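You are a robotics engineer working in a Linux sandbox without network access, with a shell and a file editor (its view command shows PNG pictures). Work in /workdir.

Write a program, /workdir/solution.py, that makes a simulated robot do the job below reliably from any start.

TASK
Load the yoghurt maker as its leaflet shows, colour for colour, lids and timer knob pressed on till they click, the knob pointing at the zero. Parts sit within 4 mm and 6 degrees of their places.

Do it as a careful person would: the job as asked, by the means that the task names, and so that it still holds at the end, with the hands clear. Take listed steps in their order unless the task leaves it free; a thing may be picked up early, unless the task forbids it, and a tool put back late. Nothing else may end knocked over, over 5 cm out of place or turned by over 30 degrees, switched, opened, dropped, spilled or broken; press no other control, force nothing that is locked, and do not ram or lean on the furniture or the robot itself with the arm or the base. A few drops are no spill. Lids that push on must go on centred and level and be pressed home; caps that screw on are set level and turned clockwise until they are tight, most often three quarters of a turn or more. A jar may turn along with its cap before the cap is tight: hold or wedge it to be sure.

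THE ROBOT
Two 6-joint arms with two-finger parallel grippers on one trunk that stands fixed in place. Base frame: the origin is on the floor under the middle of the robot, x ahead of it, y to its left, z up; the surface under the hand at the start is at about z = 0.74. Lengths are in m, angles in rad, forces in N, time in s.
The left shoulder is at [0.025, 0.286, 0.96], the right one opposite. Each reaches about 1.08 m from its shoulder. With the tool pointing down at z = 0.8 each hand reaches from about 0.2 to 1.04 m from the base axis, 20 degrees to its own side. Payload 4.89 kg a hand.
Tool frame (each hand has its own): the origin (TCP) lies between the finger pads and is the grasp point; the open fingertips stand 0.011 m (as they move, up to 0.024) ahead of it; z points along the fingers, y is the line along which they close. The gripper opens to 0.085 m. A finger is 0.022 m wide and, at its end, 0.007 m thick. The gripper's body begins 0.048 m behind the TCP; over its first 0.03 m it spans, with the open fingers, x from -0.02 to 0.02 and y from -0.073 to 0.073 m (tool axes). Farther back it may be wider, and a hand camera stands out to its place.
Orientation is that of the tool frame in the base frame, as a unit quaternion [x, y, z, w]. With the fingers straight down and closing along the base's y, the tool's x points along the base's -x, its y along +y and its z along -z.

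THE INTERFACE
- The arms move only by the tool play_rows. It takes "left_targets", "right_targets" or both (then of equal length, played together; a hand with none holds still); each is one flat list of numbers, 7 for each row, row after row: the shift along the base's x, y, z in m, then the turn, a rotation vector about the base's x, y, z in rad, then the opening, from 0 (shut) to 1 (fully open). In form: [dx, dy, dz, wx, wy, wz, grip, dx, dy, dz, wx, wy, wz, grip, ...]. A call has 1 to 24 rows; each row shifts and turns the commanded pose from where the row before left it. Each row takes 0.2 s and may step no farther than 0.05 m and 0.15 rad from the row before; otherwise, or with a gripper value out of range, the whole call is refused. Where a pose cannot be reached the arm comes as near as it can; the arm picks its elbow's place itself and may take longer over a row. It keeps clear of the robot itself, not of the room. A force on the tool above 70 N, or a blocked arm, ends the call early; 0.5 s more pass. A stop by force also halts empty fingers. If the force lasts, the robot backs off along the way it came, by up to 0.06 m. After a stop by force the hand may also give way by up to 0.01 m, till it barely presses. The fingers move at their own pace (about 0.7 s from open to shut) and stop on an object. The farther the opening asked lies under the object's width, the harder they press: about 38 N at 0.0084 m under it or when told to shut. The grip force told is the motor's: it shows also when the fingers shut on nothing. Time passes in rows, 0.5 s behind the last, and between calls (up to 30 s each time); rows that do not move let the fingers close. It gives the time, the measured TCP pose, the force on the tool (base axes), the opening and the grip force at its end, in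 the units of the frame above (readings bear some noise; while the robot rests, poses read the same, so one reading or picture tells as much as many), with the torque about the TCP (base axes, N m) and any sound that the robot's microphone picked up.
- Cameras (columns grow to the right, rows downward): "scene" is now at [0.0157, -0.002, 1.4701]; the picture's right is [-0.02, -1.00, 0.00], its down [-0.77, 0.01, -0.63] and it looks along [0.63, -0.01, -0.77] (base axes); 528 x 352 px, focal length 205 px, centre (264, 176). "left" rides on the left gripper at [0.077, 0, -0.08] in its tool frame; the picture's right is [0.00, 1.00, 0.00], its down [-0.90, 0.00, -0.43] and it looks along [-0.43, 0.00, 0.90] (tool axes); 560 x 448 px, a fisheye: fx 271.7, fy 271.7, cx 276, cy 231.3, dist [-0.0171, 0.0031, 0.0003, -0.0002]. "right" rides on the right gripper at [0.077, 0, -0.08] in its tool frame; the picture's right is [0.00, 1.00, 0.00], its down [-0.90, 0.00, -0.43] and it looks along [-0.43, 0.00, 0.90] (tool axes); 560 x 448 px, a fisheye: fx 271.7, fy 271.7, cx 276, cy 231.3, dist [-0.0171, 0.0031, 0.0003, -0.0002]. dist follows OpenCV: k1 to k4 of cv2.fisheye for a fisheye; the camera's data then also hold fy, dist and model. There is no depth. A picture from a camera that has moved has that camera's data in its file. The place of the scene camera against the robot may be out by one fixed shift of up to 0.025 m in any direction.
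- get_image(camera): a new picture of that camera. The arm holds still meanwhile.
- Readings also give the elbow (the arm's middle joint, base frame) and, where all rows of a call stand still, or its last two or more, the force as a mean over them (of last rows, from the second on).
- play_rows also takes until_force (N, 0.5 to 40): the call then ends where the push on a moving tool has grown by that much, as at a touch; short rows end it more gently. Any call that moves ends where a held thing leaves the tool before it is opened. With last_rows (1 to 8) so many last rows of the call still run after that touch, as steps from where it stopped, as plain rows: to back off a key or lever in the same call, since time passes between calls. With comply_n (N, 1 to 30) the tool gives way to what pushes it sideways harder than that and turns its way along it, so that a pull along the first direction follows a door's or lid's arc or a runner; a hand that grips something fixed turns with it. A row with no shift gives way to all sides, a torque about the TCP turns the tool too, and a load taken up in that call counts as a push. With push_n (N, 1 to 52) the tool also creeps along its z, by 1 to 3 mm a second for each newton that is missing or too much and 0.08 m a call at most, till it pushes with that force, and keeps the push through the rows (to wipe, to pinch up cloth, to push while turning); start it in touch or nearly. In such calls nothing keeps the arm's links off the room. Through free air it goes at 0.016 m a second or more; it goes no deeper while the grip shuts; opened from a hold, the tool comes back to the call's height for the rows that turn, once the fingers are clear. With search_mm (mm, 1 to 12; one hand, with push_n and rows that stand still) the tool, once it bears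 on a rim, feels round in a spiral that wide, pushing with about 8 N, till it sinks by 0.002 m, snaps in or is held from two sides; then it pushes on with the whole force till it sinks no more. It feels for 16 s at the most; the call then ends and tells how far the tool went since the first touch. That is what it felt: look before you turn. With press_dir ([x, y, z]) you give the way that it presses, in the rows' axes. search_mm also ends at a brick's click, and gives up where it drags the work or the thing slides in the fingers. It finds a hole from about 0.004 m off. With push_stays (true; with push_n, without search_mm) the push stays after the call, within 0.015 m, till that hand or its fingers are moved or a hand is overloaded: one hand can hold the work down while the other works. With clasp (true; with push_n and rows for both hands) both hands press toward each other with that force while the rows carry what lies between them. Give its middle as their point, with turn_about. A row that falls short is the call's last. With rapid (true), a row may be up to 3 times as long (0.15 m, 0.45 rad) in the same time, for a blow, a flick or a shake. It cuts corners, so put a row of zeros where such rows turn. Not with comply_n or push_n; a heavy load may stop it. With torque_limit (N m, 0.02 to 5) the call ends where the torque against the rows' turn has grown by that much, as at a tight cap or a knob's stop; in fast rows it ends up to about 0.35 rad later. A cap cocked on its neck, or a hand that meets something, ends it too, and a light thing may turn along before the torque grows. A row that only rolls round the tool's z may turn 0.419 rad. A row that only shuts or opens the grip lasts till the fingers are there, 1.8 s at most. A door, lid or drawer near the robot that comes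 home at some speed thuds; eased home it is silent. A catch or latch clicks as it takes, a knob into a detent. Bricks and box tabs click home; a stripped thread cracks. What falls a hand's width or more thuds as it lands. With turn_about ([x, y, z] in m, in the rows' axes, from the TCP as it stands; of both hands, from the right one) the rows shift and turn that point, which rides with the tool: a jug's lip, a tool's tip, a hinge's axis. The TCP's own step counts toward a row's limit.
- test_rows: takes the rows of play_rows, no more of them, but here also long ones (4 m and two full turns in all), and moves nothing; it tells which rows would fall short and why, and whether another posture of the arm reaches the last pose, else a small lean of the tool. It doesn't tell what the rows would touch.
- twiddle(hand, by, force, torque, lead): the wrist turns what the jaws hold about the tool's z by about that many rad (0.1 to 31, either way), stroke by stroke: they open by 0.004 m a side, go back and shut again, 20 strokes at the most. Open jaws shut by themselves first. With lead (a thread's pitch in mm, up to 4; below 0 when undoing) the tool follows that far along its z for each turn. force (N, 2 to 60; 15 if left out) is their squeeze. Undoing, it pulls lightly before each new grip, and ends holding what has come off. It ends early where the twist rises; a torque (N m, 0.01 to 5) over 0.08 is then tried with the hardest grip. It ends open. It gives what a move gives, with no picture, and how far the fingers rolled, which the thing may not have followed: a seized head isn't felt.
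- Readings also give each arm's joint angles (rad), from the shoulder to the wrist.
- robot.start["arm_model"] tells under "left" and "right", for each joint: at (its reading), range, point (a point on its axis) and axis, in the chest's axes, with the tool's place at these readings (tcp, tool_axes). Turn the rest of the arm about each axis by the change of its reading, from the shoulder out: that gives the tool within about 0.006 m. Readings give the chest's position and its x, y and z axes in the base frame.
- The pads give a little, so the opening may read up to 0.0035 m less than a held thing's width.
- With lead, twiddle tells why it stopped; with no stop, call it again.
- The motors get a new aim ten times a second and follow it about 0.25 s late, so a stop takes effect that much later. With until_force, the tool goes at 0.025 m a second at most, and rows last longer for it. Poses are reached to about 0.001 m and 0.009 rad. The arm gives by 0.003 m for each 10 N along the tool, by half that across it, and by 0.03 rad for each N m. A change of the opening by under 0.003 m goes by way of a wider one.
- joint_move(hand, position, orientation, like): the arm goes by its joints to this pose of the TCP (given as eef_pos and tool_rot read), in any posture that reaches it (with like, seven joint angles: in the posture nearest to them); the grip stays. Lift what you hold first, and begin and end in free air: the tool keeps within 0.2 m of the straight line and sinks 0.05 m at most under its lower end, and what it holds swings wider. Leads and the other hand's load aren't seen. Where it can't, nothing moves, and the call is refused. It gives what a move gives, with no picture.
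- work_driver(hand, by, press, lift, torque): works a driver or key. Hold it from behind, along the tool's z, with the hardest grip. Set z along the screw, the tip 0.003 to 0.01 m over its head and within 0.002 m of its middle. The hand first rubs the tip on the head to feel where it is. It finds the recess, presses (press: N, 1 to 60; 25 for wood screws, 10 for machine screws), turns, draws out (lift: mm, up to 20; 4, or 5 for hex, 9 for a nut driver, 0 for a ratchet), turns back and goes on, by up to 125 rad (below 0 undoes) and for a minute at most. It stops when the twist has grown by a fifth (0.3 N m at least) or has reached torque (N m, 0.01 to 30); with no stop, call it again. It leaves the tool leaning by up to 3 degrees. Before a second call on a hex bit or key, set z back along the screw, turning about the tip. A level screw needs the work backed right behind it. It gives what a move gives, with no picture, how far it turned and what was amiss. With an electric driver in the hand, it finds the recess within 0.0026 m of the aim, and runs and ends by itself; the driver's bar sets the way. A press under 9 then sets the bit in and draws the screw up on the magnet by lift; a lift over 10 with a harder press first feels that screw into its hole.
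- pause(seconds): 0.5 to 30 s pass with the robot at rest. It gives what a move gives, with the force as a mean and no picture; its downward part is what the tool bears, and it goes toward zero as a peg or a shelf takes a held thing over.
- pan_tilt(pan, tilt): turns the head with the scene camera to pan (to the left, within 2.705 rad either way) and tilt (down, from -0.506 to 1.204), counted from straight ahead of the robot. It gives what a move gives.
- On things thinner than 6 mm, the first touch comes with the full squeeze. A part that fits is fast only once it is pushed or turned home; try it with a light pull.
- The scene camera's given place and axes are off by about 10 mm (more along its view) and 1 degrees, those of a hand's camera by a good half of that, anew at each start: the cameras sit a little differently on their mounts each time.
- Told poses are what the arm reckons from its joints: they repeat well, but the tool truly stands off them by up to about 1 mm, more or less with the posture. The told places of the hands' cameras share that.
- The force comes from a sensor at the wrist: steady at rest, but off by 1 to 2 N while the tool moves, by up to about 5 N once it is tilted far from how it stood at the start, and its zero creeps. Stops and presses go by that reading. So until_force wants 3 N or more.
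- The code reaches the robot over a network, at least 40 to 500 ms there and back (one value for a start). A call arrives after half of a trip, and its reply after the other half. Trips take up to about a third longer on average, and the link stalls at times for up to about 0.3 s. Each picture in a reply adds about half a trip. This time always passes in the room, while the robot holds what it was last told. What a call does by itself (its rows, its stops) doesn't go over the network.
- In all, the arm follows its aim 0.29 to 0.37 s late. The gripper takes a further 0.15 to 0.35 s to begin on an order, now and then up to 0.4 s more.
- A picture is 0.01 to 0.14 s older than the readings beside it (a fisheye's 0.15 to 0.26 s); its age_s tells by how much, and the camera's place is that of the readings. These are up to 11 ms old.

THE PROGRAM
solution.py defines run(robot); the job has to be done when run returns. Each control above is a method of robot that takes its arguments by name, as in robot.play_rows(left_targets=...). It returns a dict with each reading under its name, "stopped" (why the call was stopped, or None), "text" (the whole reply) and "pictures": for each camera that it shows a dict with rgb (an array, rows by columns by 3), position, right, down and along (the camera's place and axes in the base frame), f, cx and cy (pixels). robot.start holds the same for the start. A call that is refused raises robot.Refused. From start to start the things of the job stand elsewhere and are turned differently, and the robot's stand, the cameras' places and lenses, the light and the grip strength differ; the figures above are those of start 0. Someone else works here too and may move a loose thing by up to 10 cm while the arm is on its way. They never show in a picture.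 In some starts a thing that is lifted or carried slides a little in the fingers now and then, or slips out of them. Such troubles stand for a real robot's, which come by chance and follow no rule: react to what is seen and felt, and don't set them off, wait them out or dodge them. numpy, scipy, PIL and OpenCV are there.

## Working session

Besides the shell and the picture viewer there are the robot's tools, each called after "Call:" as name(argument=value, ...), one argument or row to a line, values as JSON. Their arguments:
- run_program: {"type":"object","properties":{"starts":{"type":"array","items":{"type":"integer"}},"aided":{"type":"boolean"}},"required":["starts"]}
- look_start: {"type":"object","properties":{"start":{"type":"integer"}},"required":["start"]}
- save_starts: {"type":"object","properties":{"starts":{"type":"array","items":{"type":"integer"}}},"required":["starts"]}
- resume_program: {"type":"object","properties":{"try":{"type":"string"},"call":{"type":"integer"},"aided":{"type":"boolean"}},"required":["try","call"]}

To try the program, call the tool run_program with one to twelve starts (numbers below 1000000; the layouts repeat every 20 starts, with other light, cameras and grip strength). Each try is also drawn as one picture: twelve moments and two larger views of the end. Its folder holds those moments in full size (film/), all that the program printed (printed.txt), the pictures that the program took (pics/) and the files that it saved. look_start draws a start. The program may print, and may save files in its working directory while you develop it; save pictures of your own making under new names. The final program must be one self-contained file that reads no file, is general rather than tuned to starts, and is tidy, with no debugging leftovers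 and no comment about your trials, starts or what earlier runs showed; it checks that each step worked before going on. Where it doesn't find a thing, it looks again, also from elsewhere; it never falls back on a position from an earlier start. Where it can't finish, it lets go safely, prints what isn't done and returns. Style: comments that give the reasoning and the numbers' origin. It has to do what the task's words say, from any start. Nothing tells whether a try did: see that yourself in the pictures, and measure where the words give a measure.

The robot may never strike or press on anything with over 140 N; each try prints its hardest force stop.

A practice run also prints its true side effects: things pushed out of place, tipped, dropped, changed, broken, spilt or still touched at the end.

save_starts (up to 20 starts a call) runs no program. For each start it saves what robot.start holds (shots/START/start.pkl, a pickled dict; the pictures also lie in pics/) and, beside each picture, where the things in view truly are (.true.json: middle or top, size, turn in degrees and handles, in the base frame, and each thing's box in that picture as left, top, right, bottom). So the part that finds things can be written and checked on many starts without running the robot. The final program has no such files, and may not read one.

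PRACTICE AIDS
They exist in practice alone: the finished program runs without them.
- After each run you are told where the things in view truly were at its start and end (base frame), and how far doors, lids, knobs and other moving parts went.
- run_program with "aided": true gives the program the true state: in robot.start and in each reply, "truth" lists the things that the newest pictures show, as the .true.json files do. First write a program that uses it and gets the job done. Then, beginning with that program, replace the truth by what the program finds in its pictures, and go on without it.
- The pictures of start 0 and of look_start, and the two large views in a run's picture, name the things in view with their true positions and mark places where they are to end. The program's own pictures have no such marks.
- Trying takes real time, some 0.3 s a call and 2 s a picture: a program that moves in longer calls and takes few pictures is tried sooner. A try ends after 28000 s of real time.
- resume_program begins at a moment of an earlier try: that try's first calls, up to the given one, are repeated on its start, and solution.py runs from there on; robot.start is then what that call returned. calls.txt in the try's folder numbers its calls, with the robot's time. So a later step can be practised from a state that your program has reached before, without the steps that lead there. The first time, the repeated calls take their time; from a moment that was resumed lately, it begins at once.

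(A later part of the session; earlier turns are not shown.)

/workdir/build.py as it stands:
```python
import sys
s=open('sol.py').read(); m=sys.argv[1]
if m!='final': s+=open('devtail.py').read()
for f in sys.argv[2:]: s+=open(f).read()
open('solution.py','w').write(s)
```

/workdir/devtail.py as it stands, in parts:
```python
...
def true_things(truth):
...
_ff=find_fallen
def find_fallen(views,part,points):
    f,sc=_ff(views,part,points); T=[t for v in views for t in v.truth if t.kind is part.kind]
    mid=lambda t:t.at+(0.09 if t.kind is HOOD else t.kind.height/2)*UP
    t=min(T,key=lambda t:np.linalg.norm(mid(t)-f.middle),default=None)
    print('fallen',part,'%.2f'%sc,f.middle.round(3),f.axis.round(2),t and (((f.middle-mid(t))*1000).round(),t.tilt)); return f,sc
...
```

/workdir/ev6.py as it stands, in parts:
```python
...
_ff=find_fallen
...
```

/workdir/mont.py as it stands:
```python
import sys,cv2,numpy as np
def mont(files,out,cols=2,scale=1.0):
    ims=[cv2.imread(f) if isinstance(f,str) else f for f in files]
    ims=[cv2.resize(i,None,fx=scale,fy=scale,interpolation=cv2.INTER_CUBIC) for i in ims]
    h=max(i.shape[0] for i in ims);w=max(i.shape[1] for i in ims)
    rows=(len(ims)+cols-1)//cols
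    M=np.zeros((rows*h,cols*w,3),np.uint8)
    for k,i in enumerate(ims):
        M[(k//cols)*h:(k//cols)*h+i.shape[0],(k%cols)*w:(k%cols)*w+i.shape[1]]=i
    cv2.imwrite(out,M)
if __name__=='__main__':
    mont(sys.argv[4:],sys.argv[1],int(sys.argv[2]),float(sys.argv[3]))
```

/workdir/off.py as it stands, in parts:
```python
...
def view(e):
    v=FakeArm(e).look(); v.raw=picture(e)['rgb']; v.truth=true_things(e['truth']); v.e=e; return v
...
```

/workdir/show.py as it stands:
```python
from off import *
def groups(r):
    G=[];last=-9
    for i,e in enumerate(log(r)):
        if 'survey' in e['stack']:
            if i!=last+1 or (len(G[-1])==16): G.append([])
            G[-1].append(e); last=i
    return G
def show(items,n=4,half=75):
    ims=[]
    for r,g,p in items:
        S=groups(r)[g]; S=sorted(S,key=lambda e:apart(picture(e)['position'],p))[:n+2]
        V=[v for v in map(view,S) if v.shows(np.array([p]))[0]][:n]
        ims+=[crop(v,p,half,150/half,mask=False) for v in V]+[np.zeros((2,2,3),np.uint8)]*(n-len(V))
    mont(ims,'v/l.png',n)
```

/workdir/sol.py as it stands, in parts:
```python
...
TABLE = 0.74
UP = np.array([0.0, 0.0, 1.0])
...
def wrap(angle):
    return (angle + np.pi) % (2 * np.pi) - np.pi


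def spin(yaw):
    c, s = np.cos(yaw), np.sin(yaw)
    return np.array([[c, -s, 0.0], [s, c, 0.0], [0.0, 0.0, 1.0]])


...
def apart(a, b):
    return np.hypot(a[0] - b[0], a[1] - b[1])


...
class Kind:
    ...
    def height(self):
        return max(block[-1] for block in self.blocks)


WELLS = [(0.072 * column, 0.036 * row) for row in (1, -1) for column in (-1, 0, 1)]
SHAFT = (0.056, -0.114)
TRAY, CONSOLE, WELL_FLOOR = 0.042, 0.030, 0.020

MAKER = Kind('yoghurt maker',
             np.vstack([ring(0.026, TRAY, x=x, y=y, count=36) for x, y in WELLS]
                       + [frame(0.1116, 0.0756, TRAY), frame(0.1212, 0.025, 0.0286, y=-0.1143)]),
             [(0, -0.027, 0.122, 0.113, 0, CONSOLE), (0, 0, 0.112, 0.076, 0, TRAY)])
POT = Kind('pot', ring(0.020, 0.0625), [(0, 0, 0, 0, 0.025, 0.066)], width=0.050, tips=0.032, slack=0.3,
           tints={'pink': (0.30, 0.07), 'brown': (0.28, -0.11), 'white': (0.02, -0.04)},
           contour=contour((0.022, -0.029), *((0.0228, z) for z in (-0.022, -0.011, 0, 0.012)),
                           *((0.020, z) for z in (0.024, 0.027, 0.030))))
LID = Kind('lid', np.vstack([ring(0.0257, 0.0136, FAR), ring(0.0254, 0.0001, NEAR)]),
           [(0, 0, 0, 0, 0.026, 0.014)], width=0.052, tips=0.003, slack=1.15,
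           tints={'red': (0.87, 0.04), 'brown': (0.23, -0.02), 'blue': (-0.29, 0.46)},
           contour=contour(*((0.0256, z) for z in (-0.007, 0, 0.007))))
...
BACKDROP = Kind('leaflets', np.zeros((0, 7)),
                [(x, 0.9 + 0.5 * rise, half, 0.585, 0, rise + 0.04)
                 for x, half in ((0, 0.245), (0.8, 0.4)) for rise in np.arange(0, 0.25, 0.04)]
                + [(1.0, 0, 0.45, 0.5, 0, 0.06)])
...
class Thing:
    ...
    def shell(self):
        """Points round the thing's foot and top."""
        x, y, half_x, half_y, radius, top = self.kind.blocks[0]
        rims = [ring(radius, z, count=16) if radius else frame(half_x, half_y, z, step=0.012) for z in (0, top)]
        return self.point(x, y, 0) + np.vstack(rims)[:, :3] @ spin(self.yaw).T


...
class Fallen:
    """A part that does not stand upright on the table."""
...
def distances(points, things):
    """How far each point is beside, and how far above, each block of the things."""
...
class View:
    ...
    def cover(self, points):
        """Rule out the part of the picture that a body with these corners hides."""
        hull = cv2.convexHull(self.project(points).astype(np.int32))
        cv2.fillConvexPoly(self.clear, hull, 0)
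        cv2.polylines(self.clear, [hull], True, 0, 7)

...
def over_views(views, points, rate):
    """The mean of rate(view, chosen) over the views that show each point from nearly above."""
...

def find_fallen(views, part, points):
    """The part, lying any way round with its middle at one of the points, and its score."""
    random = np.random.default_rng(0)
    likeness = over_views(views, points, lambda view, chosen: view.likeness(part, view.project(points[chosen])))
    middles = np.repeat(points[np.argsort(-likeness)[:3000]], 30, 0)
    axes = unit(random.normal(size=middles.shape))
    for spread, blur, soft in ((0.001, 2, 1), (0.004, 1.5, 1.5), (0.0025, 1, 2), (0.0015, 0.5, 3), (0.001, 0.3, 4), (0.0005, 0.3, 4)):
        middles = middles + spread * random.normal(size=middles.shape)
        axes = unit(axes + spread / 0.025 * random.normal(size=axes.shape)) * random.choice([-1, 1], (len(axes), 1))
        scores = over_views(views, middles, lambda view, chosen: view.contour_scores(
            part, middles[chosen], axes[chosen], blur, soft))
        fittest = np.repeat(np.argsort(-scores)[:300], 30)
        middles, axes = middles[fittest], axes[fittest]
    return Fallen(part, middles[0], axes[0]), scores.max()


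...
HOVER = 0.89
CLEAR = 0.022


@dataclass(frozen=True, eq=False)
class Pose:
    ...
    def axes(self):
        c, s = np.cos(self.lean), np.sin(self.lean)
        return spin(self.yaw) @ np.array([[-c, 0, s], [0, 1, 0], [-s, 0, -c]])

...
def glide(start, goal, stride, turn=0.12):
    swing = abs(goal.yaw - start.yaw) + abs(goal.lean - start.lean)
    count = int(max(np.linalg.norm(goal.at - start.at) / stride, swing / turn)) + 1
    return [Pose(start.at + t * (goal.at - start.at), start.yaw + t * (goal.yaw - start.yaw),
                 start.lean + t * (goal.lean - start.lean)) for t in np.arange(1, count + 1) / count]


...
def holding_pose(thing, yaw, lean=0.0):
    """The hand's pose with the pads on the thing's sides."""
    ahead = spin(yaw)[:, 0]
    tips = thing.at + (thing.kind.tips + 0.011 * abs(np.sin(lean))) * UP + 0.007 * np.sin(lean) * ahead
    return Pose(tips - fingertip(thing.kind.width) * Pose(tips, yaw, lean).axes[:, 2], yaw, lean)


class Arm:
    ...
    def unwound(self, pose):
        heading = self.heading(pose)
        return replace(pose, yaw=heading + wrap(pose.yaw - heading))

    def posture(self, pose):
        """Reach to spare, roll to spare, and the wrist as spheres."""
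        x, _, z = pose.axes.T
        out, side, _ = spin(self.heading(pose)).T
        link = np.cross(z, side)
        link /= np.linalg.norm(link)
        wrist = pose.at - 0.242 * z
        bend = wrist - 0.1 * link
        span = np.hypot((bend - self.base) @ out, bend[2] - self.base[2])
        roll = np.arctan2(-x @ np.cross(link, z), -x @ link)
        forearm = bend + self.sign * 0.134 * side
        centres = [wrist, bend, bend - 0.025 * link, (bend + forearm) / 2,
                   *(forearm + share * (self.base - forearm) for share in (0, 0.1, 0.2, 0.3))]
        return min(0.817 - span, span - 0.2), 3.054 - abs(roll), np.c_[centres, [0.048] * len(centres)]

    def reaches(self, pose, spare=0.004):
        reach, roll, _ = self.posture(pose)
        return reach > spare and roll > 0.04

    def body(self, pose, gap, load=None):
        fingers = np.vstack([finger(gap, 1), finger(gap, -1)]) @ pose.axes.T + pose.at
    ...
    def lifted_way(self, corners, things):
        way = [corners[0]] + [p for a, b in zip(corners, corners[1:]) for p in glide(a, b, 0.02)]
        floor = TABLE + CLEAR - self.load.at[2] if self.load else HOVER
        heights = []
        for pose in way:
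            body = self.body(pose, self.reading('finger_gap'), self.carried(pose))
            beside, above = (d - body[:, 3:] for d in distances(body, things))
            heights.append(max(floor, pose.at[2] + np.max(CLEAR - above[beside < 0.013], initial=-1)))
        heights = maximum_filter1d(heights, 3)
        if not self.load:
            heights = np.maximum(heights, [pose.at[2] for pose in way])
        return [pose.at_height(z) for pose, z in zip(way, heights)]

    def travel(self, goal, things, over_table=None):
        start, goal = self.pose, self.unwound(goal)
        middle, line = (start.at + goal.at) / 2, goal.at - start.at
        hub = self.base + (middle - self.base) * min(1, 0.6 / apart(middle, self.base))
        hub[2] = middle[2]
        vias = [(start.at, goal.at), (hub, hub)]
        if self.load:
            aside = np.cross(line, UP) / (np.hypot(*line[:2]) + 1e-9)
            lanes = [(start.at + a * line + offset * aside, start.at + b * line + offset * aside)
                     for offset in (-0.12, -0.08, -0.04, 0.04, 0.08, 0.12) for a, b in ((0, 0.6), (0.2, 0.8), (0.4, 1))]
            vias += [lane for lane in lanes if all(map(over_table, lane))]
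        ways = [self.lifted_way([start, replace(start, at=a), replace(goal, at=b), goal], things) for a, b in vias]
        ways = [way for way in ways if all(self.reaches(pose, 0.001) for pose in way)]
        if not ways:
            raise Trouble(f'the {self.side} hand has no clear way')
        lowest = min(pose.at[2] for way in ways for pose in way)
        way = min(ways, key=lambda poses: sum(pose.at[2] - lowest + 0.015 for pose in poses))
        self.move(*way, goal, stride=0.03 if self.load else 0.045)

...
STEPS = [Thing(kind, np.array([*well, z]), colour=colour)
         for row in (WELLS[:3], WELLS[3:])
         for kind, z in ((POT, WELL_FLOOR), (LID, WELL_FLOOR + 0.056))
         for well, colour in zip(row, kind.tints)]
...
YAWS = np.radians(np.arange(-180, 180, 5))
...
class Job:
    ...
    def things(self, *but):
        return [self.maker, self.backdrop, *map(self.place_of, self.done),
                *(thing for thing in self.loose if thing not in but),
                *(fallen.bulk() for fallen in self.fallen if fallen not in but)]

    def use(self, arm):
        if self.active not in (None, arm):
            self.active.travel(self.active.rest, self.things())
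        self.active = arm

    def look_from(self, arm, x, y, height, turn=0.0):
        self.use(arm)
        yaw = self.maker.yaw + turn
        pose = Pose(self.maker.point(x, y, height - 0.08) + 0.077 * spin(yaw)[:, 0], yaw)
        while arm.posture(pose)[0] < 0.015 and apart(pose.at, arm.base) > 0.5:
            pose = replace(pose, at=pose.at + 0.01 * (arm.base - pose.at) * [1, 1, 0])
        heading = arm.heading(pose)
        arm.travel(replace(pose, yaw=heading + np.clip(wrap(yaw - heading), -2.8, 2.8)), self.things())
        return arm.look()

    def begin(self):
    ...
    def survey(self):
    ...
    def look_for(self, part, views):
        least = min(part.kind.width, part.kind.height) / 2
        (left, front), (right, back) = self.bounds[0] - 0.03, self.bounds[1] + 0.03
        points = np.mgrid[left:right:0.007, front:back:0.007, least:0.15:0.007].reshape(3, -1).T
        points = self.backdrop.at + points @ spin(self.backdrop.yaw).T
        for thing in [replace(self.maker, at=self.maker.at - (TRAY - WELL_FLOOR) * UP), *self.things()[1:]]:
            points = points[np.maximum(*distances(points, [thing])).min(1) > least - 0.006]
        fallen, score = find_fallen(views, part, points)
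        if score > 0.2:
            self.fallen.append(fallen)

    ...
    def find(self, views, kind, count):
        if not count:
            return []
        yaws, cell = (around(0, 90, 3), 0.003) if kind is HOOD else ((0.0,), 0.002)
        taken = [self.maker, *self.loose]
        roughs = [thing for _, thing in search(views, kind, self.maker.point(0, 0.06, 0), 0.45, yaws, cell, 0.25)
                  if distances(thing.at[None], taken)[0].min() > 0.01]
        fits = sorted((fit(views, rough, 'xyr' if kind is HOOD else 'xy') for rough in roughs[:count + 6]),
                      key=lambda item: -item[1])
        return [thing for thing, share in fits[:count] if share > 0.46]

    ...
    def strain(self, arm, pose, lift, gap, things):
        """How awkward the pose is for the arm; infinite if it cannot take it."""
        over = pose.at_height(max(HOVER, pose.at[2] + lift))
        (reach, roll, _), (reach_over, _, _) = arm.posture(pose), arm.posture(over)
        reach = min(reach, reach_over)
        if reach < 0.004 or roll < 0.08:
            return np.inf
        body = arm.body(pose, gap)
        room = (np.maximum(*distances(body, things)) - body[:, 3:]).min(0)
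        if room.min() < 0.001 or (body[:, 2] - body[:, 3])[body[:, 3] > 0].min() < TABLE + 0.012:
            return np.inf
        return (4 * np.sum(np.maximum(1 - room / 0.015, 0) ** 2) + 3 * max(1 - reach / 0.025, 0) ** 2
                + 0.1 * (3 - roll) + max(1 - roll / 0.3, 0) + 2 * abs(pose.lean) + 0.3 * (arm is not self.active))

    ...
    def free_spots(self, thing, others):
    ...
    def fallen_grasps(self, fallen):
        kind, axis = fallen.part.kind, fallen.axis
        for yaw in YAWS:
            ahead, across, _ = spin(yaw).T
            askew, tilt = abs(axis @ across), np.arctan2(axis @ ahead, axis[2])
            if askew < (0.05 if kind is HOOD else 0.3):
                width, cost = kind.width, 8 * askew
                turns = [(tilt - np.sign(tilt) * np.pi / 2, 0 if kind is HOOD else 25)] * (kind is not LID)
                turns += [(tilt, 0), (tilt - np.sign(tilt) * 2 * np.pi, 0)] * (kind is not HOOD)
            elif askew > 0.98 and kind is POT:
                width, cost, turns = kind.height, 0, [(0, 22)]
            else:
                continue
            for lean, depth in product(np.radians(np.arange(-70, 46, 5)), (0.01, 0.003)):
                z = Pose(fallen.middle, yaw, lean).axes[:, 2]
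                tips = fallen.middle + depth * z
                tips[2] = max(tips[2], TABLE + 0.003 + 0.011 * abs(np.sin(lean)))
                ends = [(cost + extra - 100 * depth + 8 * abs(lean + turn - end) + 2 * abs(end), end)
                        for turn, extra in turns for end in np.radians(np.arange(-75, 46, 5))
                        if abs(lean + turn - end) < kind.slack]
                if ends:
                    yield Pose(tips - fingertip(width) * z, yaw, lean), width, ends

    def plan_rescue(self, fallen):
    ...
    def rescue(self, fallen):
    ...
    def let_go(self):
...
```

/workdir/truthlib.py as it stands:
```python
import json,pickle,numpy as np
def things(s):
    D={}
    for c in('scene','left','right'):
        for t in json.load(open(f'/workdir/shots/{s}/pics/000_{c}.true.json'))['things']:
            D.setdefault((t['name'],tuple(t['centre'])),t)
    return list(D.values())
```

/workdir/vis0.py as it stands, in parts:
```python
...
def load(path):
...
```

View /workdir/runs/017_start29/film.png

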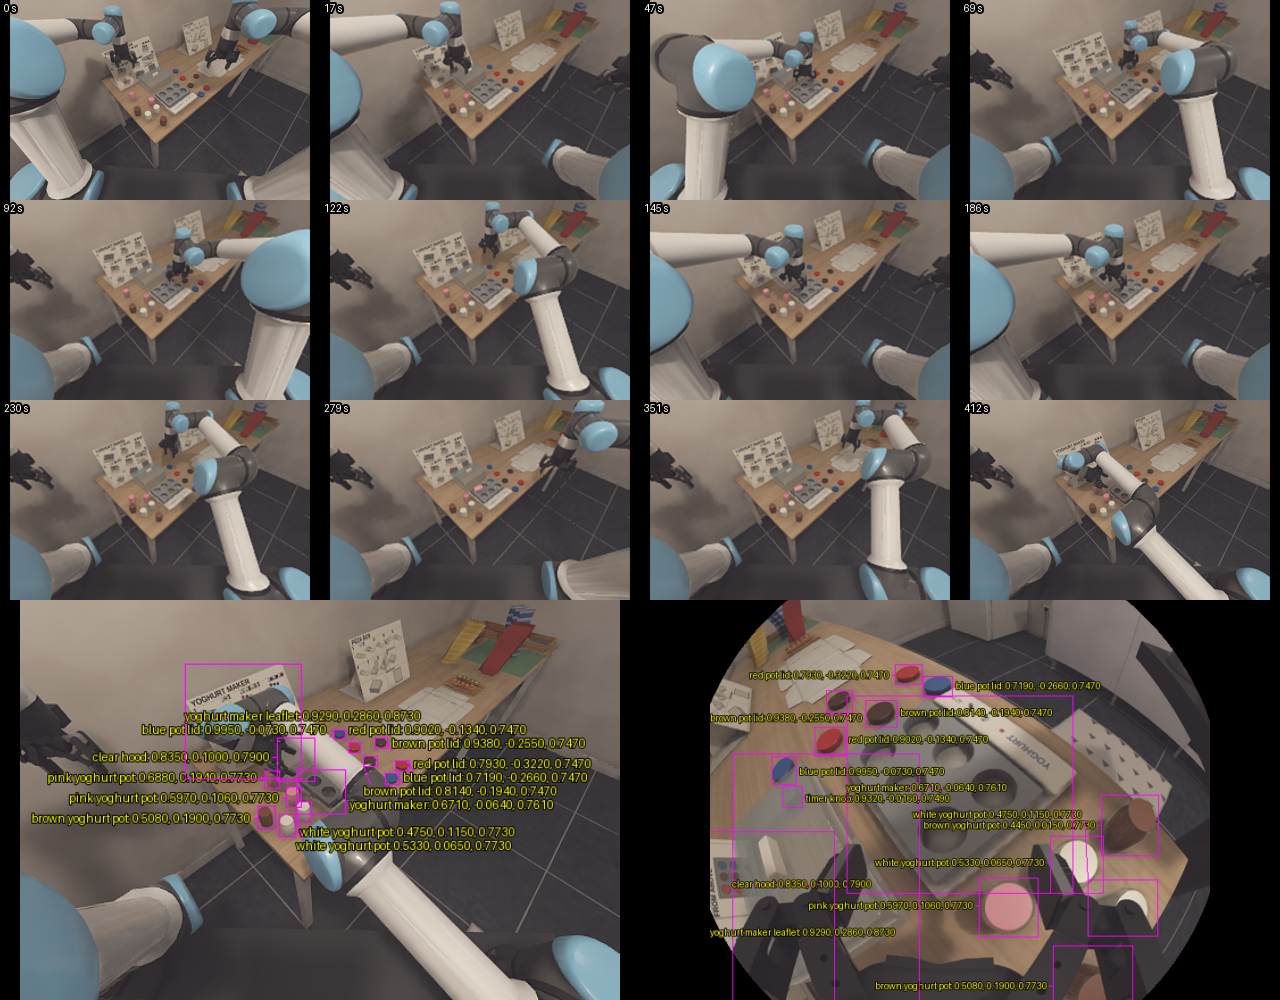

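```bash
cd /workdir && ls runs/017_start29 runs/017_start29/film; sed -n '150,158p' runs/017_start29/calls.txt | cut -c1-300; python3 - <<'E'
import pickle
d=pickle.load(open('shots/0/start.pkl','rb'))
print(d['arm_model']['right']); print(d['arm_model']['left'])
E
```

```text
runs/017_start29:
calls.txt
film
film.png
log.pkl
pics
printed.txt
solution.py
trace.txt

runs/017_start29/film:
00_0s.png
01_17s.png
02_47s.png
03_69s.png
04_92s.png
05_122s.png
06_145s.png
07_186s.png
08_230s.png
09_279s.png
10_351s.png
11_412s.png
150 392.9 s play_rows
151 394.5 s play_rows
152 396.7 s play_rows
153 398.1 s play_rows
154 400.4 s play_rows
155 403.1 s play_rows
156 404.1 s play_rows
157 404.3 s get_image
158 405.4 s play_rows
{'at': [-0.14853, 0.19024, 0.0, 1.62403, 1.81567, 1.57045, -0.14853], 'range': [[-2.96706, 2.96706], [-1.65806, 1.95477], [0.0, 0.0], [0.03491, 2.86234], [-1.15192, 4.76475], [-2.96706, 2.96706], [-3.05433, 3.05433]], 'point': [[0.06, -0.42, 0.0], [0.0804, -0.2835, 0.0], [0.0804, -0.2835, 0.0], [0.1405, -0.425, 0.4173], [0.5168, -0.4813, 0.3228], [0.5356, -0.3557, 0.3228], [0.6346, -0.3705, 0.2229]], 'axis': [[0.0, 0.0, 1.0], [0.148, 0.989, 0.0], [0.0, 0.0, 0.0], [0.148, 0.989, 0.0], [-0.148, -0.989, 0.0], [-0.989, 0.148, -0.0014], [0.0014, 0.0001, -1.0]], 'slides': [False, False, False, False, False, False, False], 'tcp': [0.6348, -0.3705, 0.0809], 'tool_axes': [[-1.0, 0.0001, -0.0014], [0.0001, 1.0, 0.0001], [0.0014, 0.0001, -1.0]]}
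{'at': [0.25464, 0.0918, 0.0, 1.59418, 1.68302, 1.57464, 0.25307], 'range': [[-2.96706, 2.96706], [-1.65806, 1.95477], [0.0, 0.0], [0.03491, 2.86234], [-1.15192, 4.76475], [-2.96706, 2.96706], [-3.05433, 3.05433]], 'point': [[0.06, 0.42, 0.0], [0.0253, 0.2864, 0.0], [0.0253, 0.2864, 0.0], [0.0959, 0.4034, 0.4232], [0.4728, 0.3053, 0.3782], [0.4408, 0.1824, 0.3782], [0.5374, 0.1577, 0.2779]], 'axis': [[0.0, 0.0, -1.0], [0.2518, 0.9678, 0.0], [0.0, 0.0, 0.0], [0.2518, 0.9678, 0.0], [-0.2518, -0.9678, 0.0], [0.9678, -0.2518, -0.0029], [0.0019, -0.0044, 1.0]], 'slides': [False, False, False, False, False, False, False], 'tcp': [0.5371, 0.1583, 0.1359], 'tool_axes': [[-1.0, 0.0015, 0.0019], [0.0016, 1.0, 0.0044], [-0.0019, 0.0044, -1.0]]}
```

```bash
cd /workdir && cp sol.py sol_v2.py && python3 - <<'E'
s=open('sol.py').read()
def rep(a,b,n=1):
    global s
    assert s.count(a)==n,(a,s.count(a)); s=s.replace(a,b)
rep('''    def posture(self, pose):''','''    def within_roll(self, pose, limit=ROLL):
        for _ in range(4):
            heading = self.heading(pose)
            pose = replace(pose, yaw=heading + np.clip(pose.yaw - heading, -limit, limit))
        return pose

    def posture(self, pose):''')
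rep('''CLEAR = 0.022
''','''CLEAR = 0.022
ROLL = 2.98
''')
rep('''        """Reach to spare, roll to spare, and the wrist as spheres."""
        x, _, z = pose.axes.T
        out, side, _ = spin(self.heading(pose)).T
''','''        """Reach to spare, roll to spare, and the wrist as spheres."""
        heading, z = self.heading(pose), pose.axes[:, 2]
        out, side, _ = spin(heading).T
''')
rep('''        roll = np.arctan2(-x @ np.cross(link, z), -x @ link)
''','')
rep('''3.054 - abs(roll), np.c_''','''ROLL - abs(wrap(pose.yaw - heading)), np.c_''')
rep('''    def reaches(self, pose, spare=0.004):
        reach, roll, _ = self.posture(pose)
        return reach > spare and roll > 0.04

''','')
rep('''        way = [corners[0]] + [p for a, b in zip(corners, corners[1:]) for p in glide(a, b, 0.02)]
''','''        way = [corners[0]] + [self.within_roll(p) for a, b in zip(corners, corners[1:]) for p in glide(a, b, 0.02)]
''')
rep('''        ways = [way for way in ways if all(self.reaches(pose, 0.001) for pose in way)]
''','''        spare = min(0.001, self.posture(start)[0] - 0.002)
        ways = [way for way in ways if all(self.posture(pose)[0] > spare for pose in way)]
''')
rep('''        heading = arm.heading(pose)
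        arm.travel(replace(pose, yaw=heading + np.clip(wrap(yaw - heading), -2.8, 2.8)), self.things())
''','''        arm.travel(arm.within_roll(arm.unwound(pose), 2.8), self.things())
''')
rep('''        if reach < 0.004 or roll < 0.08:''','''        if reach < 0.004 or roll < 0.005:''')
rep('''+ 0.1 * (3 - roll) + max(1 - roll / 0.3, 0)''','''+ 0.1 * (ROLL - roll) + max(0.75 - roll / 0.3, 0)''')
rep('''        taken = [self.maker, *self.loose]
''','''        taken = [self.maker, self.backdrop, *self.loose]
''')
rep('''        for thing in [replace(self.maker, at=self.maker.at - (TRAY - WELL_FLOOR) * UP), *self.things()[1:]]:
            points = points[np.maximum(*distances(points, [thing])).min(1) > least - 0.006]
        fallen, score = find_fallen(views, part, points)
''','''        solids = [replace(self.maker, at=self.maker.at - (TRAY - WELL_FLOOR) * UP), *self.things()[1:]]
        fallen, score = find_fallen(views, part, points, solids)
''')
rep('''        least = min(part.kind.width, part.kind.height) / 2
        (left, front), (right, back) = self.bounds[0] - 0.03, self.bounds[1] + 0.03
        points = np.mgrid[left:right:0.007, front:back:0.007, least:0.15:0.007]''','''        (left, front), (right, back) = self.bounds[0] - 0.03, self.bounds[1] + 0.03
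        points = np.mgrid[left:right:0.007, front:back:0.007, part.kind.thickness / 2:0.15:0.007]''')
rep('''        return max(block[-1] for block in self.blocks)
''','''        return max(block[-1] for block in self.blocks)

    @property
    def thickness(self):
        return min(self.width, self.height)
''')
rep('''def find_fallen(views, part, points):
    """The part, lying any way round with its middle at one of the points, and its score."""
    random = np.random.default_rng(0)
''','''def find_fallen(views, part, points, solids):
    """The part, lying any way round with its middle near one of the points, and its score."""
    def free(middles):
        gaps = [np.maximum(*distances(middles, [solid])).min(1) for solid in solids]
        return np.min(gaps, 0) > part.kind.thickness / 2 - 0.005

    random, points = np.random.default_rng(0), points[free(points)]
''')
rep('''        scores = over_views(views, middles, lambda''','''        scores = free(middles) * over_views(views, middles, lambda''')
rep('''    return Fallen(part, middles[0], axes[0]), scores.max()''','''    return Fallen(part, middles[0], axes[0] * (1 if part.kind is POT else np.sign(axes[0, 2]))), scores.max()''')
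rep('''(0.01, 0.003)):''','''(0.01, 0.003, -0.002, -0.005)):''')
open('sol.py','w').write(s)
s=open('devtail.py').read()
rep('''def find_fallen(views,part,points):
    f,sc=_ff(views,part,points)''','''def find_fallen(views,part,*a):
    f,sc=_ff(views,part,*a)''')
open('devtail.py','w').write(s)
E
cat t2.py | head -60; cat ev6.py
```

```text
from solution import *
from truthlib import things
import time
class R: pass
for s in range(20):
    r=R(); r.start=pickle.load(open(f'shots/{s}/start.pkl','rb'))
    T=[]
    for t in true_things(things(s)+things(s+20)+things(s+40)):
        if not any(o.kind is t.kind and apart(o.at,t.at)<0.01 for o in T): T.append(replace(t,at=np.array([*t.at[:2],TABLE])))
    J=Job(r); J.maker=[t for t in T if t.kind is MAKER][0]; J.backdrop=replace(J.maker,kind=BACKDROP); J.loose=[t for t in T if t.kind is not MAKER]
    local=[J.backdrop.local(p) for t in (J.maker,*J.loose) for p in t.shell()]; J.bounds=np.min(local,0)[:2],np.max(local,0)[:2]
    out=[]
    def pick(arm,thing,yaw,lean):
        J.active=arm; p=holding_pose(thing,yaw,lean); b=arm.body(p,thing.kind.width+ROOMY)
        room=(np.maximum(*distances(b,J.things(thing)))-b[:,3:]).min()
        out.append(f'{arm.side[0]}{thing.kind.name[0].upper()}{np.degrees(lean):.0f}/{room*1000:.0f}/{arm.posture(p)[0]*1000:.0f}' if lean or room<0.008 else arm.side[0]); J.loose.remove(thing)
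    def set_down(arm,spot,end): J.loose.append(spot); out.append(str(np.round((spot.at-J.maker.at)@spin(J.maker.yaw),2)[:2])); return spot
    J.pick=pick; J.set_down=set_down; J.insert=lambda arm,step,end,lean:J.done.append(step)
    t0=time.time()
    try:
        for st in STEPS: J.do(st)
    except Trouble as e: out.append(str(e))
    print(s,len(T),' '.join(out),round(time.time()-t0,1))
from show import *
import time
from multiprocessing import Pool
class R: pass
def job_of(S):
    r=R(); r.start=pickle.load(open(f'shots/{int(str(S[0]["run"]).split(".")[1])%20}/start.pkl','rb'))
    j=Job(r); V=[view(e) for e in S]; j.maker=unplain(S[0]['maker']); j.done=[STEPS[i] for i in S[0]['done']]
    e0=[e for e in log(S[0]['run']) if e['stack'][0]=='pick'][0]; j.backdrop=replace(unplain(e0['maker']),kind=BACKDROP)
    local=[j.backdrop.local(p) for t in (j.maker,*map(unplain,e0['loose'])) for p in t.shell()]; j.bounds=np.min(local,0)[:2],np.max(local,0)[:2]
    j.recognise(V); return j,V
_ff=find_fallen
import off
def one(a):
    r,g=a.split(':'); S=groups(r)[int(g)]; j,V=job_of(S); t0=time.time(); txt=f'{a} '
    def ff(views,part,points):
        nonlocal txt
        f,sc=_ff(views,part,points); T=[t for v in views for t in v.truth if t.kind is part.kind]
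        mid=lambda t:t.at+(0.09 if t.kind is HOOD else t.kind.height/2)*UP
        t=min(T,key=lambda t:np.linalg.norm(mid(t)-f.middle),default=None)
        txt+=f'{part} {sc:.2f} {j.maker.local(f.middle).round(3)} {f.axis.round(2)} err {t and ((f.middle-mid(t))*1000).round()} tilt {t and t.tilt} {time.time()-t0:.0f}s '; return f,sc
    off.find_fallen=ff
    for p in j.missing(): j.look_for(p,V)
    for f in j.fallen:
        try:
            arm,take,w,put=j.plan_rescue(f); txt+=f'| {arm.side} w {w} lean {np.degrees(take.lean):.0f}->{np.degrees(put.lean):.0f} to {j.maker.local(put.at).round(2)} {time.time()-t0:.0f}s'
        except Trouble as e: txt+=f'| {e}'
    return txt
if __name__=='__main__':
    cv2.setNumThreads(1)
    for t in Pool(2).imap(one,sys.argv[1:]): print(t)
```

```bash
cd /workdir && sed -i 's/def ff(views,part,points):/def ff(views,part,*a):/; s/_ff(views,part,points)/_ff(views,part,*a)/' ev6.py && python3 - <<'E'
from show import *
for r in ('17.22','17.23','17.30'):
    for i,g in enumerate(groups(r)): print(r,i,len(g),g[0]['n'],g[0]['done'],len(g[0]['loose']))
E
```

```text
17.22 0 8 42 [] 0
17.22 1 16 77 [] 13
17.22 2 8 128 [] 13
17.22 3 16 176 [0] 12
17.22 4 8 226 [0] 12
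17.22 5 16 275 [0, 1] 11
17.22 6 8 326 [0, 1] 11
17.22 7 16 377 [0, 1, 2] 10
17.22 8 16 421 [0, 1, 2] 10
17.22 9 16 472 [0, 1, 2] 10
17.22 10 16 516 [0, 1, 2] 10
17.22 11 16 566 [0, 1, 2] 10
17.22 12 16 616 [0, 1, 2] 10
17.22 13 16 666 [0, 1, 2] 10
17.23 0 8 42 [] 0
17.23 1 16 75 [] 13
17.23 2 8 127 [] 13
17.23 3 16 176 [0] 12
17.23 4 8 227 [0] 12
17.23 5 8 256 [0] 13
17.23 6 16 304 [0, 1] 11
17.23 7 8 354 [0, 1] 11
17.23 8 8 406 [0, 1, 2] 10
17.23 9 16 458 [0, 1, 2, 3] 9
17.23 10 16 508 [0, 1, 2, 3] 9
17.23 11 16 552 [0, 1, 2, 3] 9
17.23 12 16 596 [0, 1, 2, 3] 9
17.23 13 16 646 [0, 1, 2, 3] 9
17.23 14 16 690 [0, 1, 2, 3] 9
17.23 15 16 740 [0, 1, 2, 3] 9
17.23 16 16 790 [0, 1, 2, 3] 9
17.30 0 8 42 [] 0
17.30 1 8 76 [] 13
17.30 2 16 120 [] 14
17.30 3 8 170 [] 12
17.30 4 16 218 [0] 12
17.30 5 1 273 [0] 11
```

```bash
cd /workdir && python3 ev6.py 17.22:7 17.23:9 17.30:2 17.30:4 17.22:1 17.23:1; python3 -c "
from show import *
show([('17.22',7,[0.61,-0.054,0.789]),('17.23',9,[0.594,0,0.779])],4,45)"
```

```text
17.22:7 red lid 0.45 [0.232 0.158 0.016] [0.37 0.09 0.93] err [-1.  0.  9.] tilt 0 5s | right w 0.052 lean 10->30 to [0.29 0.2  0.03] 8s
17.23:9 brown lid 0.51 [ 0.    -0.036  0.041] [-0.22 -0.24  0.94] err [ 0. -1.  2.] tilt 149 5s | right w 0.052 lean 0->-20 to [-0.18 -0.02  0.05] 12s
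17.30:2 pink pot 0.54 [-0.061  0.041  0.061] [ 0.79 -0.3   0.54] err [-0.  1. -1.] tilt 58 7s pink pot 0.48 [-0.174  0.118  0.025] [-0.98 -0.17 -0.  ] err [ 1.  0. -0.] tilt 90 13s | right w 0.05 lean 0->-55 to [0.25 0.03 0.04] 15s| left w 0.05 lean 25->-65 to [0.26 0.05 0.04] 18s
17.30:4 pink pot 0.48 [-0.174  0.117  0.025] [-0.98 -0.18 -0.  ] err [1. 0. 0.] tilt 90 6s brown pot 0.39 [-0.013 -0.005  0.074] [-0.04 -0.04  1.  ] err [ 2.  1. -1.] tilt 0 12s | left w 0.05 lean 25->-65 to [-0.21  0.1   0.04] 15s| left w 0.05 lean 0->0 to [-0.2   0.01  0.05] 24s
17.22:1 pink pot 0.45 [-0.062  0.037  0.061] [ 0.59 -0.5   0.64] err [-0.  1.  0.] tilt 49 7s | left w 0.05 lean -5->45 to [-0.19  0.04  0.05] 9s
17.23:1 pink pot 0.43 [-0.174  0.095  0.025] [-0.97  0.25  0.02] err [ 0. -0.  0.] tilt 90 5s | left w 0.05 lean 15->-70 to [-0.26  0.22  0.04] 8s
```

View /workdir/v/l.png

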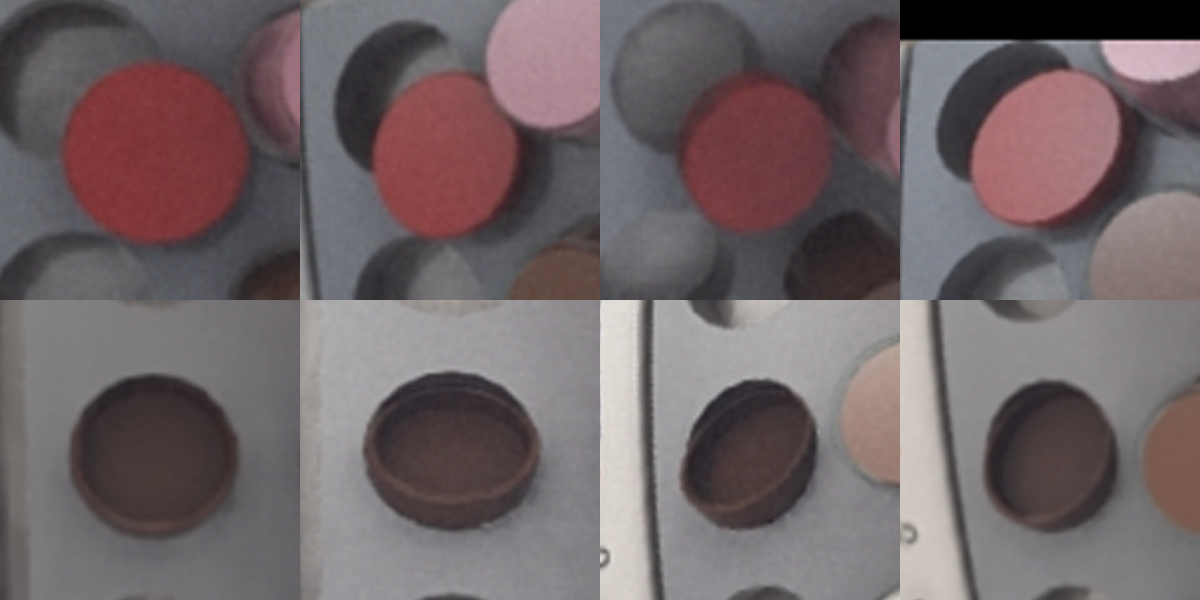

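```bash
cd /workdir && python3 - <<'E'
s=open('sol.py').read()
def rep(a,b,n=1):
    global s
    assert s.count(a)==n,(a,s.count(a)); s=s.replace(a,b)
rep('''        fallen, score = find_fallen(views, part, points, solids)
''','''        for view, twin in product(views, solids):
            if str(twin) == str(part):
                view.cover(twin.shell())
        fallen, score = find_fallen(views, part, points, solids)
''')
open('sol.py','w').write(s)
E
python3 ev6.py 17.22:7 17.23:9
cat > flip.py <<'E'

def setup(job):
    def work():
        job.begin(); job.survey()
        for rnd in range(1):
            for name in ('red lid','brown lid','blue lid','knob'):
                t=min([t for t in job.loose if str(t)==name],key=lambda t:t.at[0]); job.loose.remove(t)
                f=Fallen(t,t.at+t.kind.height/2*UP,-UP); job.fallen.append(f)
                try:
                    a,take,w,put=job.plan_rescue(f); print(name,a.side,round(np.degrees(take.lean)),round(np.degrees(put.lean)),put.at.round(3))
                    job.rescue(f)
                except Trouble as e: print(name,e); job.let_go()
                job.survey(); print([(str(t),t.tilt) for t in job.robot.truth if t.tilt>3])
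        job.use(None)
    job.work=work
E
python3 build.py log flip.py
```

```text
17.22:7 red lid 0.29 [-0.05  -0.013  0.053] [ 0.18 -0.32  0.93] err [-1. -1.  4.] tilt 0 4s | right w 0.052 lean 30->15 to [-0.19  0.02  0.05] 9s
17.23:9 brown lid 0.51 [ 0.    -0.036  0.041] [-0.2  -0.23  0.95] err [ 0. -1.  2.] tilt 149 5s | right w 0.052 lean 0->-15 to [-0.16 -0.02  0.05] 11s
```

Call:
run_program(
  starts=[31,32],
  aided=true,
)

```text
start 31: the program ran to its end; ended at 559 s after 186 calls; force stops 0; side effects: none; picture: runs/018_start31/film.png
truly, at the start (base frame, m): pink yoghurt pot middle [0.586, 0.202, 0.773], turned -42.0 degrees; brown yoghurt pot middle [0.405, 0.16, 0.773], turned 179.0 degrees; white yoghurt pot middle [0.505, 0.227, 0.773], turned -155.0 degrees; pink yoghurt pot middle [0.476, 0.087, 0.773], turned 125.0 degrees; brown yoghurt pot middle [0.542, 0.309, 0.773], turned -114.0 degrees; white yoghurt pot middle [0.657, 0.324, 0.773], turned -5.0 degrees; clear hood middle [0.806, 0.203, 0.79], turned 128.0 degrees; red pot lid middle [0.901, 0.044, 0.747], turned -169.0 degrees; brown pot lid middle [0.927, -0.157, 0.747], turned 125.0 degrees; blue pot lid middle [0.744, -0.189, 0.747], turned 30.0 degrees; red pot lid middle [0.877, -0.227, 0.747], turned -152.0 degrees; brown pot lid middle [0.876, -0.071, 0.747], turned -87.0 degrees; blue pot lid middle [1.05, -0.105, 0.747], turned 43.0 degrees; timer knob middle [0.995, 0.003, 0.749], turned 58.0 degrees; yoghurt maker middle [0.671, 0.006, 0.761], turned -45.0 degrees
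truly, at the end (base frame, m): pink yoghurt pot middle [0.586, 0.202, 0.773], turned -42.0 degrees; brown yoghurt pot middle [0.405, 0.16, 0.773], turned 179.0 degrees; white yoghurt pot middle [0.505, 0.227, 0.773], turned -155.0 degrees; pink yoghurt pot middle [0.476, 0.087, 0.773], turned 125.0 degrees; brown yoghurt pot middle [0.542, 0.309, 0.773], turned -114.0 degrees; white yoghurt pot middle [0.657, 0.324, 0.773], turned -5.0 degrees; clear hood middle [0.806, 0.203, 0.79], turned 128.0 degrees; red pot lid middle [0.901, 0.044, 0.747], turned -169.0 degrees; brown pot lid middle [0.927, -0.157, 0.747], turned 125.0 degrees; blue pot lid middle [0.744, -0.189, 0.747], turned 30.0 degrees; red pot lid middle [0.877, -0.227, 0.747], turned -152.0 degrees; brown pot lid middle [0.876, -0.071, 0.747], turned -87.0 degrees; blue pot lid middle [1.05, -0.105, 0.747], turned 43.0 degrees; timer knob middle [0.937, -0.037, 0.756], turned -150.0 degrees
truly, parts that move: pizza box lid flap turns from 90 (shut) to 0 (open) degrees: 0 at the start, 0 to 0 on the way, 0 at the end; pizza box left lid wing turns from 90 (shut) to 0 (open) degrees: 0 at the start, 0 to 0 on the way, 0 at the end; pizza box right lid wing turns from 90 (shut) to 0 (open) degrees: 0 at the start, 0 to 0 on the way, 0 at the end; pizza box lid turns from 90 (shut) to 0 (open) degrees: 0 at the start, 0 to 0 on the way, 0 at the end
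red lid the fingers cannot get at the fallen red lid
[]
brown lid the fingers cannot get at the fallen brown lid
[]
blue lid the fingers cannot get at the fallen blue lid
[]
knob right -50 40 [ 0.922 -0.047  0.765]
fallen knob 0.37 [ 0.938 -0.036  0.754] [-0.87 -0.47  0.11] (array([ 1.,  1., -2.]), 84)
[('knob', 84)]
done 0 calls 186 pics 63 fails 0 wall 259 cpu 51

start 32: the program ran to its end; ended at 470 s after 182 calls; force stops 0; side effects: none; picture: runs/018_start32/film.png
truly, at the start (base frame, m): pink yoghurt pot middle [0.271, 0.03, 0.773], turned -4.0 degrees; brown yoghurt pot middle [0.369, 0.006, 0.773], turned -170.0 degrees; white yoghurt pot middle [0.426, 0.178, 0.773], turned 132.0 degrees; pink yoghurt pot middle [0.53, 0.191, 0.773], turned -135.0 degrees; brown yoghurt pot middle [0.47, 0.229, 0.773], turned -47.0 degrees; white yoghurt pot middle [0.483, 0.083, 0.773], turned -20.0 degrees; clear hood middle [0.731, 0.117, 0.79], turned 139.0 degrees; red pot lid middle [0.781, -0.125, 0.747], turned 139.0 degrees; brown pot lid middle [0.798, -0.249, 0.747], turned 89.0 degrees; blue pot lid middle [0.679, -0.293, 0.747], turned -85.0 degrees; red pot lid middle [0.775, -0.378, 0.747], turned 175.0 degrees; brown pot lid middle [0.71, -0.199, 0.747], turned 30.0 degrees; blue pot lid middle [0.848, -0.029, 0.747], turned 102.0 degrees; timer knob middle [0.944, 0.018, 0.749], turned 47.0 degrees; yoghurt maker leaflet middle [0.837, 0.311, 0.873], turned -47.0 degrees; yoghurt maker middle [0.6, -0.064, 0.761], turned -45.0 degrees
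truly, at the end (base frame, m): pink yoghurt pot middle [0.271, 0.03, 0.773], turned -4.0 degrees; brown yoghurt pot middle [0.369, 0.006, 0.773], turned -170.0 degrees; white yoghurt pot middle [0.426, 0.178, 0.773], turned 132.0 degrees; pink yoghurt pot middle [0.53, 0.191, 0.773], turned -135.0 degrees; brown yoghurt pot middle [0.47, 0.229, 0.773], turned -47.0 degrees; white yoghurt pot middle [0.483, 0.083, 0.773], turned -20.0 degrees; clear hood middle [0.731, 0.117, 0.79], turned 139.0 degrees; red pot lid middle [0.781, -0.125, 0.747], turned 139.0 degrees; brown pot lid middle [0.798, -0.249, 0.747], turned 89.0 degrees; blue pot lid middle [0.679, -0.293, 0.747], turned -85.0 degrees; red pot lid middle [0.775, -0.378, 0.747], turned 175.0 degrees; brown pot lid middle [0.71, -0.199, 0.747], turned 30.0 degrees; blue pot lid middle [0.848, -0.029, 0.747], turned 102.0 degrees; timer knob middle [0.933, -0.058, 0.756], turned 126.0 degrees
truly, parts that move: pizza box lid flap turns from 90 (shut) to 0 (open) degrees: 0 at the start, 0 to 0 on the way, 0 at the end; pizza box left lid wing turns from 90 (shut) to 0 (open) degrees: 0 at the start, 0 to 0 on the way, 0 at the end; pizza box right lid wing turns from 90 (shut) to 0 (open) degrees: 0 at the start, 0 to 0 on the way, 0 at the end; pizza box lid turns from 90 (shut) to 0 (open) degrees: 0 at the start, 0 to 0 on the way, 0 at the end
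red lid the fingers cannot get at the fallen red lid
[]
brown lid the fingers cannot get at the fallen brown lid
[]
blue lid the fingers cannot get at the fallen blue lid
[]
knob right -55 35 [ 0.915 -0.063  0.765]
fallen knob 0.32 [ 0.932 -0.058  0.757] [-0.86 -0.5   0.1 ] (array([-1., -0.,  1.]), 84)
[('knob', 84)]
done 0 calls 182 pics 63 fails 0 wall 241 cpu 52
```

```bash
cd /workdir && cat > t11.py <<'E'
from off import *
from truthlib import things
import time
class R: pass
def make(s):
    r=R(); r.start=pickle.load(open(f'shots/{s}/start.pkl','rb'))
    T=[]
    for t in true_things(things(s)+things(s+20)+things(s+40)):
        if not any(o.kind is t.kind and apart(o.at,t.at)<0.01 for o in T): T.append(replace(t,at=np.array([*t.at[:2],TABLE])))
    J=Job(r); J.maker=[t for t in T if t.kind is MAKER][0]; J.backdrop=replace(J.maker,kind=BACKDROP); J.loose=[t for t in T if t.kind is not MAKER]
    local=[J.backdrop.local(p) for t in (J.maker,*J.loose) for p in t.shell()]; J.bounds=np.min(local,0)[:2],np.max(local,0)[:2]
    return J
if __name__=='__main__':
  for s in (11,12):
    J=make(s)
    for st in STEPS[:3]:
        J.loose.remove(next(t for t in J.loose if str(t)==str(st))); J.done.append(st)
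    for t in [t for t in J.loose if t.kind is LID][:3]:
        things_=J.things(t); out=[]
        for lean in range(-70,56,5):
            n=sum(J.strain(a,holding_pose(t,y,np.radians(lean)),0.1,0.066,things_)<np.inf for a in J.arms for y in YAWS)
            if n: out.append(lean)
        print(s,t,'take',min(out),max(out))
    spots=J.free_spots(t,things_)[:60:4]
    for h in (0.023,0.033,0.043):
      out=[]
      for lean in list(range(-90,-55,5))+list(range(40,75,5)):
        n=0
        for sp in spots:
            for y in YAWS[::3]:
                p=Pose(sp.at+h*UP,y,np.radians(lean)); p=replace(p,at=p.at-0.015*p.axes[:,2])
                n+=sum(J.strain(a,p,0.1,0.066,things_)<np.inf for a in J.arms)
        out.append((lean,int(n)))
      print(h,out)
E
python3 t11.py
```

```text
11 red lid take -55 45
11 brown lid take -55 45
11 blue lid take -55 45
0.023 [(-90, 0), (-85, 0), (-80, 0), (-75, 0), (-70, 0), (-65, 0), (-60, 58), (40, 211), (45, 159), (50, 0), (55, 0), (60, 0), (65, 0), (70, 0)]
0.033 [(-90, 0), (-85, 0), (-80, 0), (-75, 0), (-70, 0), (-65, 40), (-60, 81), (40, 228), (45, 165), (50, 152), (55, 0), (60, 0), (65, 0), (70, 0)]
0.043 [(-90, 0), (-85, 0), (-80, 0), (-75, 0), (-70, 31), (-65, 48), (-60, 121), (40, 294), (45, 233), (50, 168), (55, 136), (60, 0), (65, 0), (70, 0)]
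12 red lid take -55 45
12 brown lid take -55 45
12 blue lid take -55 45
0.023 [(-90, 0), (-85, 0), (-80, 0), (-75, 0), (-70, 0), (-65, 0), (-60, 122), (40, 299), (45, 232), (50, 0), (55, 0), (60, 0), (65, 0), (70, 0)]
0.033 [(-90, 0), (-85, 0), (-80, 0), (-75, 0), (-70, 0), (-65, 102), (-60, 151), (40, 311), (45, 244), (50, 226), (55, 0), (60, 0), (65, 0), (70, 0)]
0.043 [(-90, 0), (-85, 0), (-80, 0), (-75, 0), (-70, 84), (-65, 121), (-60, 200), (40, 364), (45, 308), (50, 235), (55, 208), (60, 0), (65, 0), (70, 0)]
```

```bash
cd /workdir && python3 -c "
from show import *
print(len(groups('18.31')),len(groups('18.32')))
show([('18.31',-1,[0.937,-0.037,0.756]),('18.32',-1,[0.933,-0.058,0.756]),('18.32',0,[0.944,0.018,0.749])],4,30)"
```

```text
3 3
```

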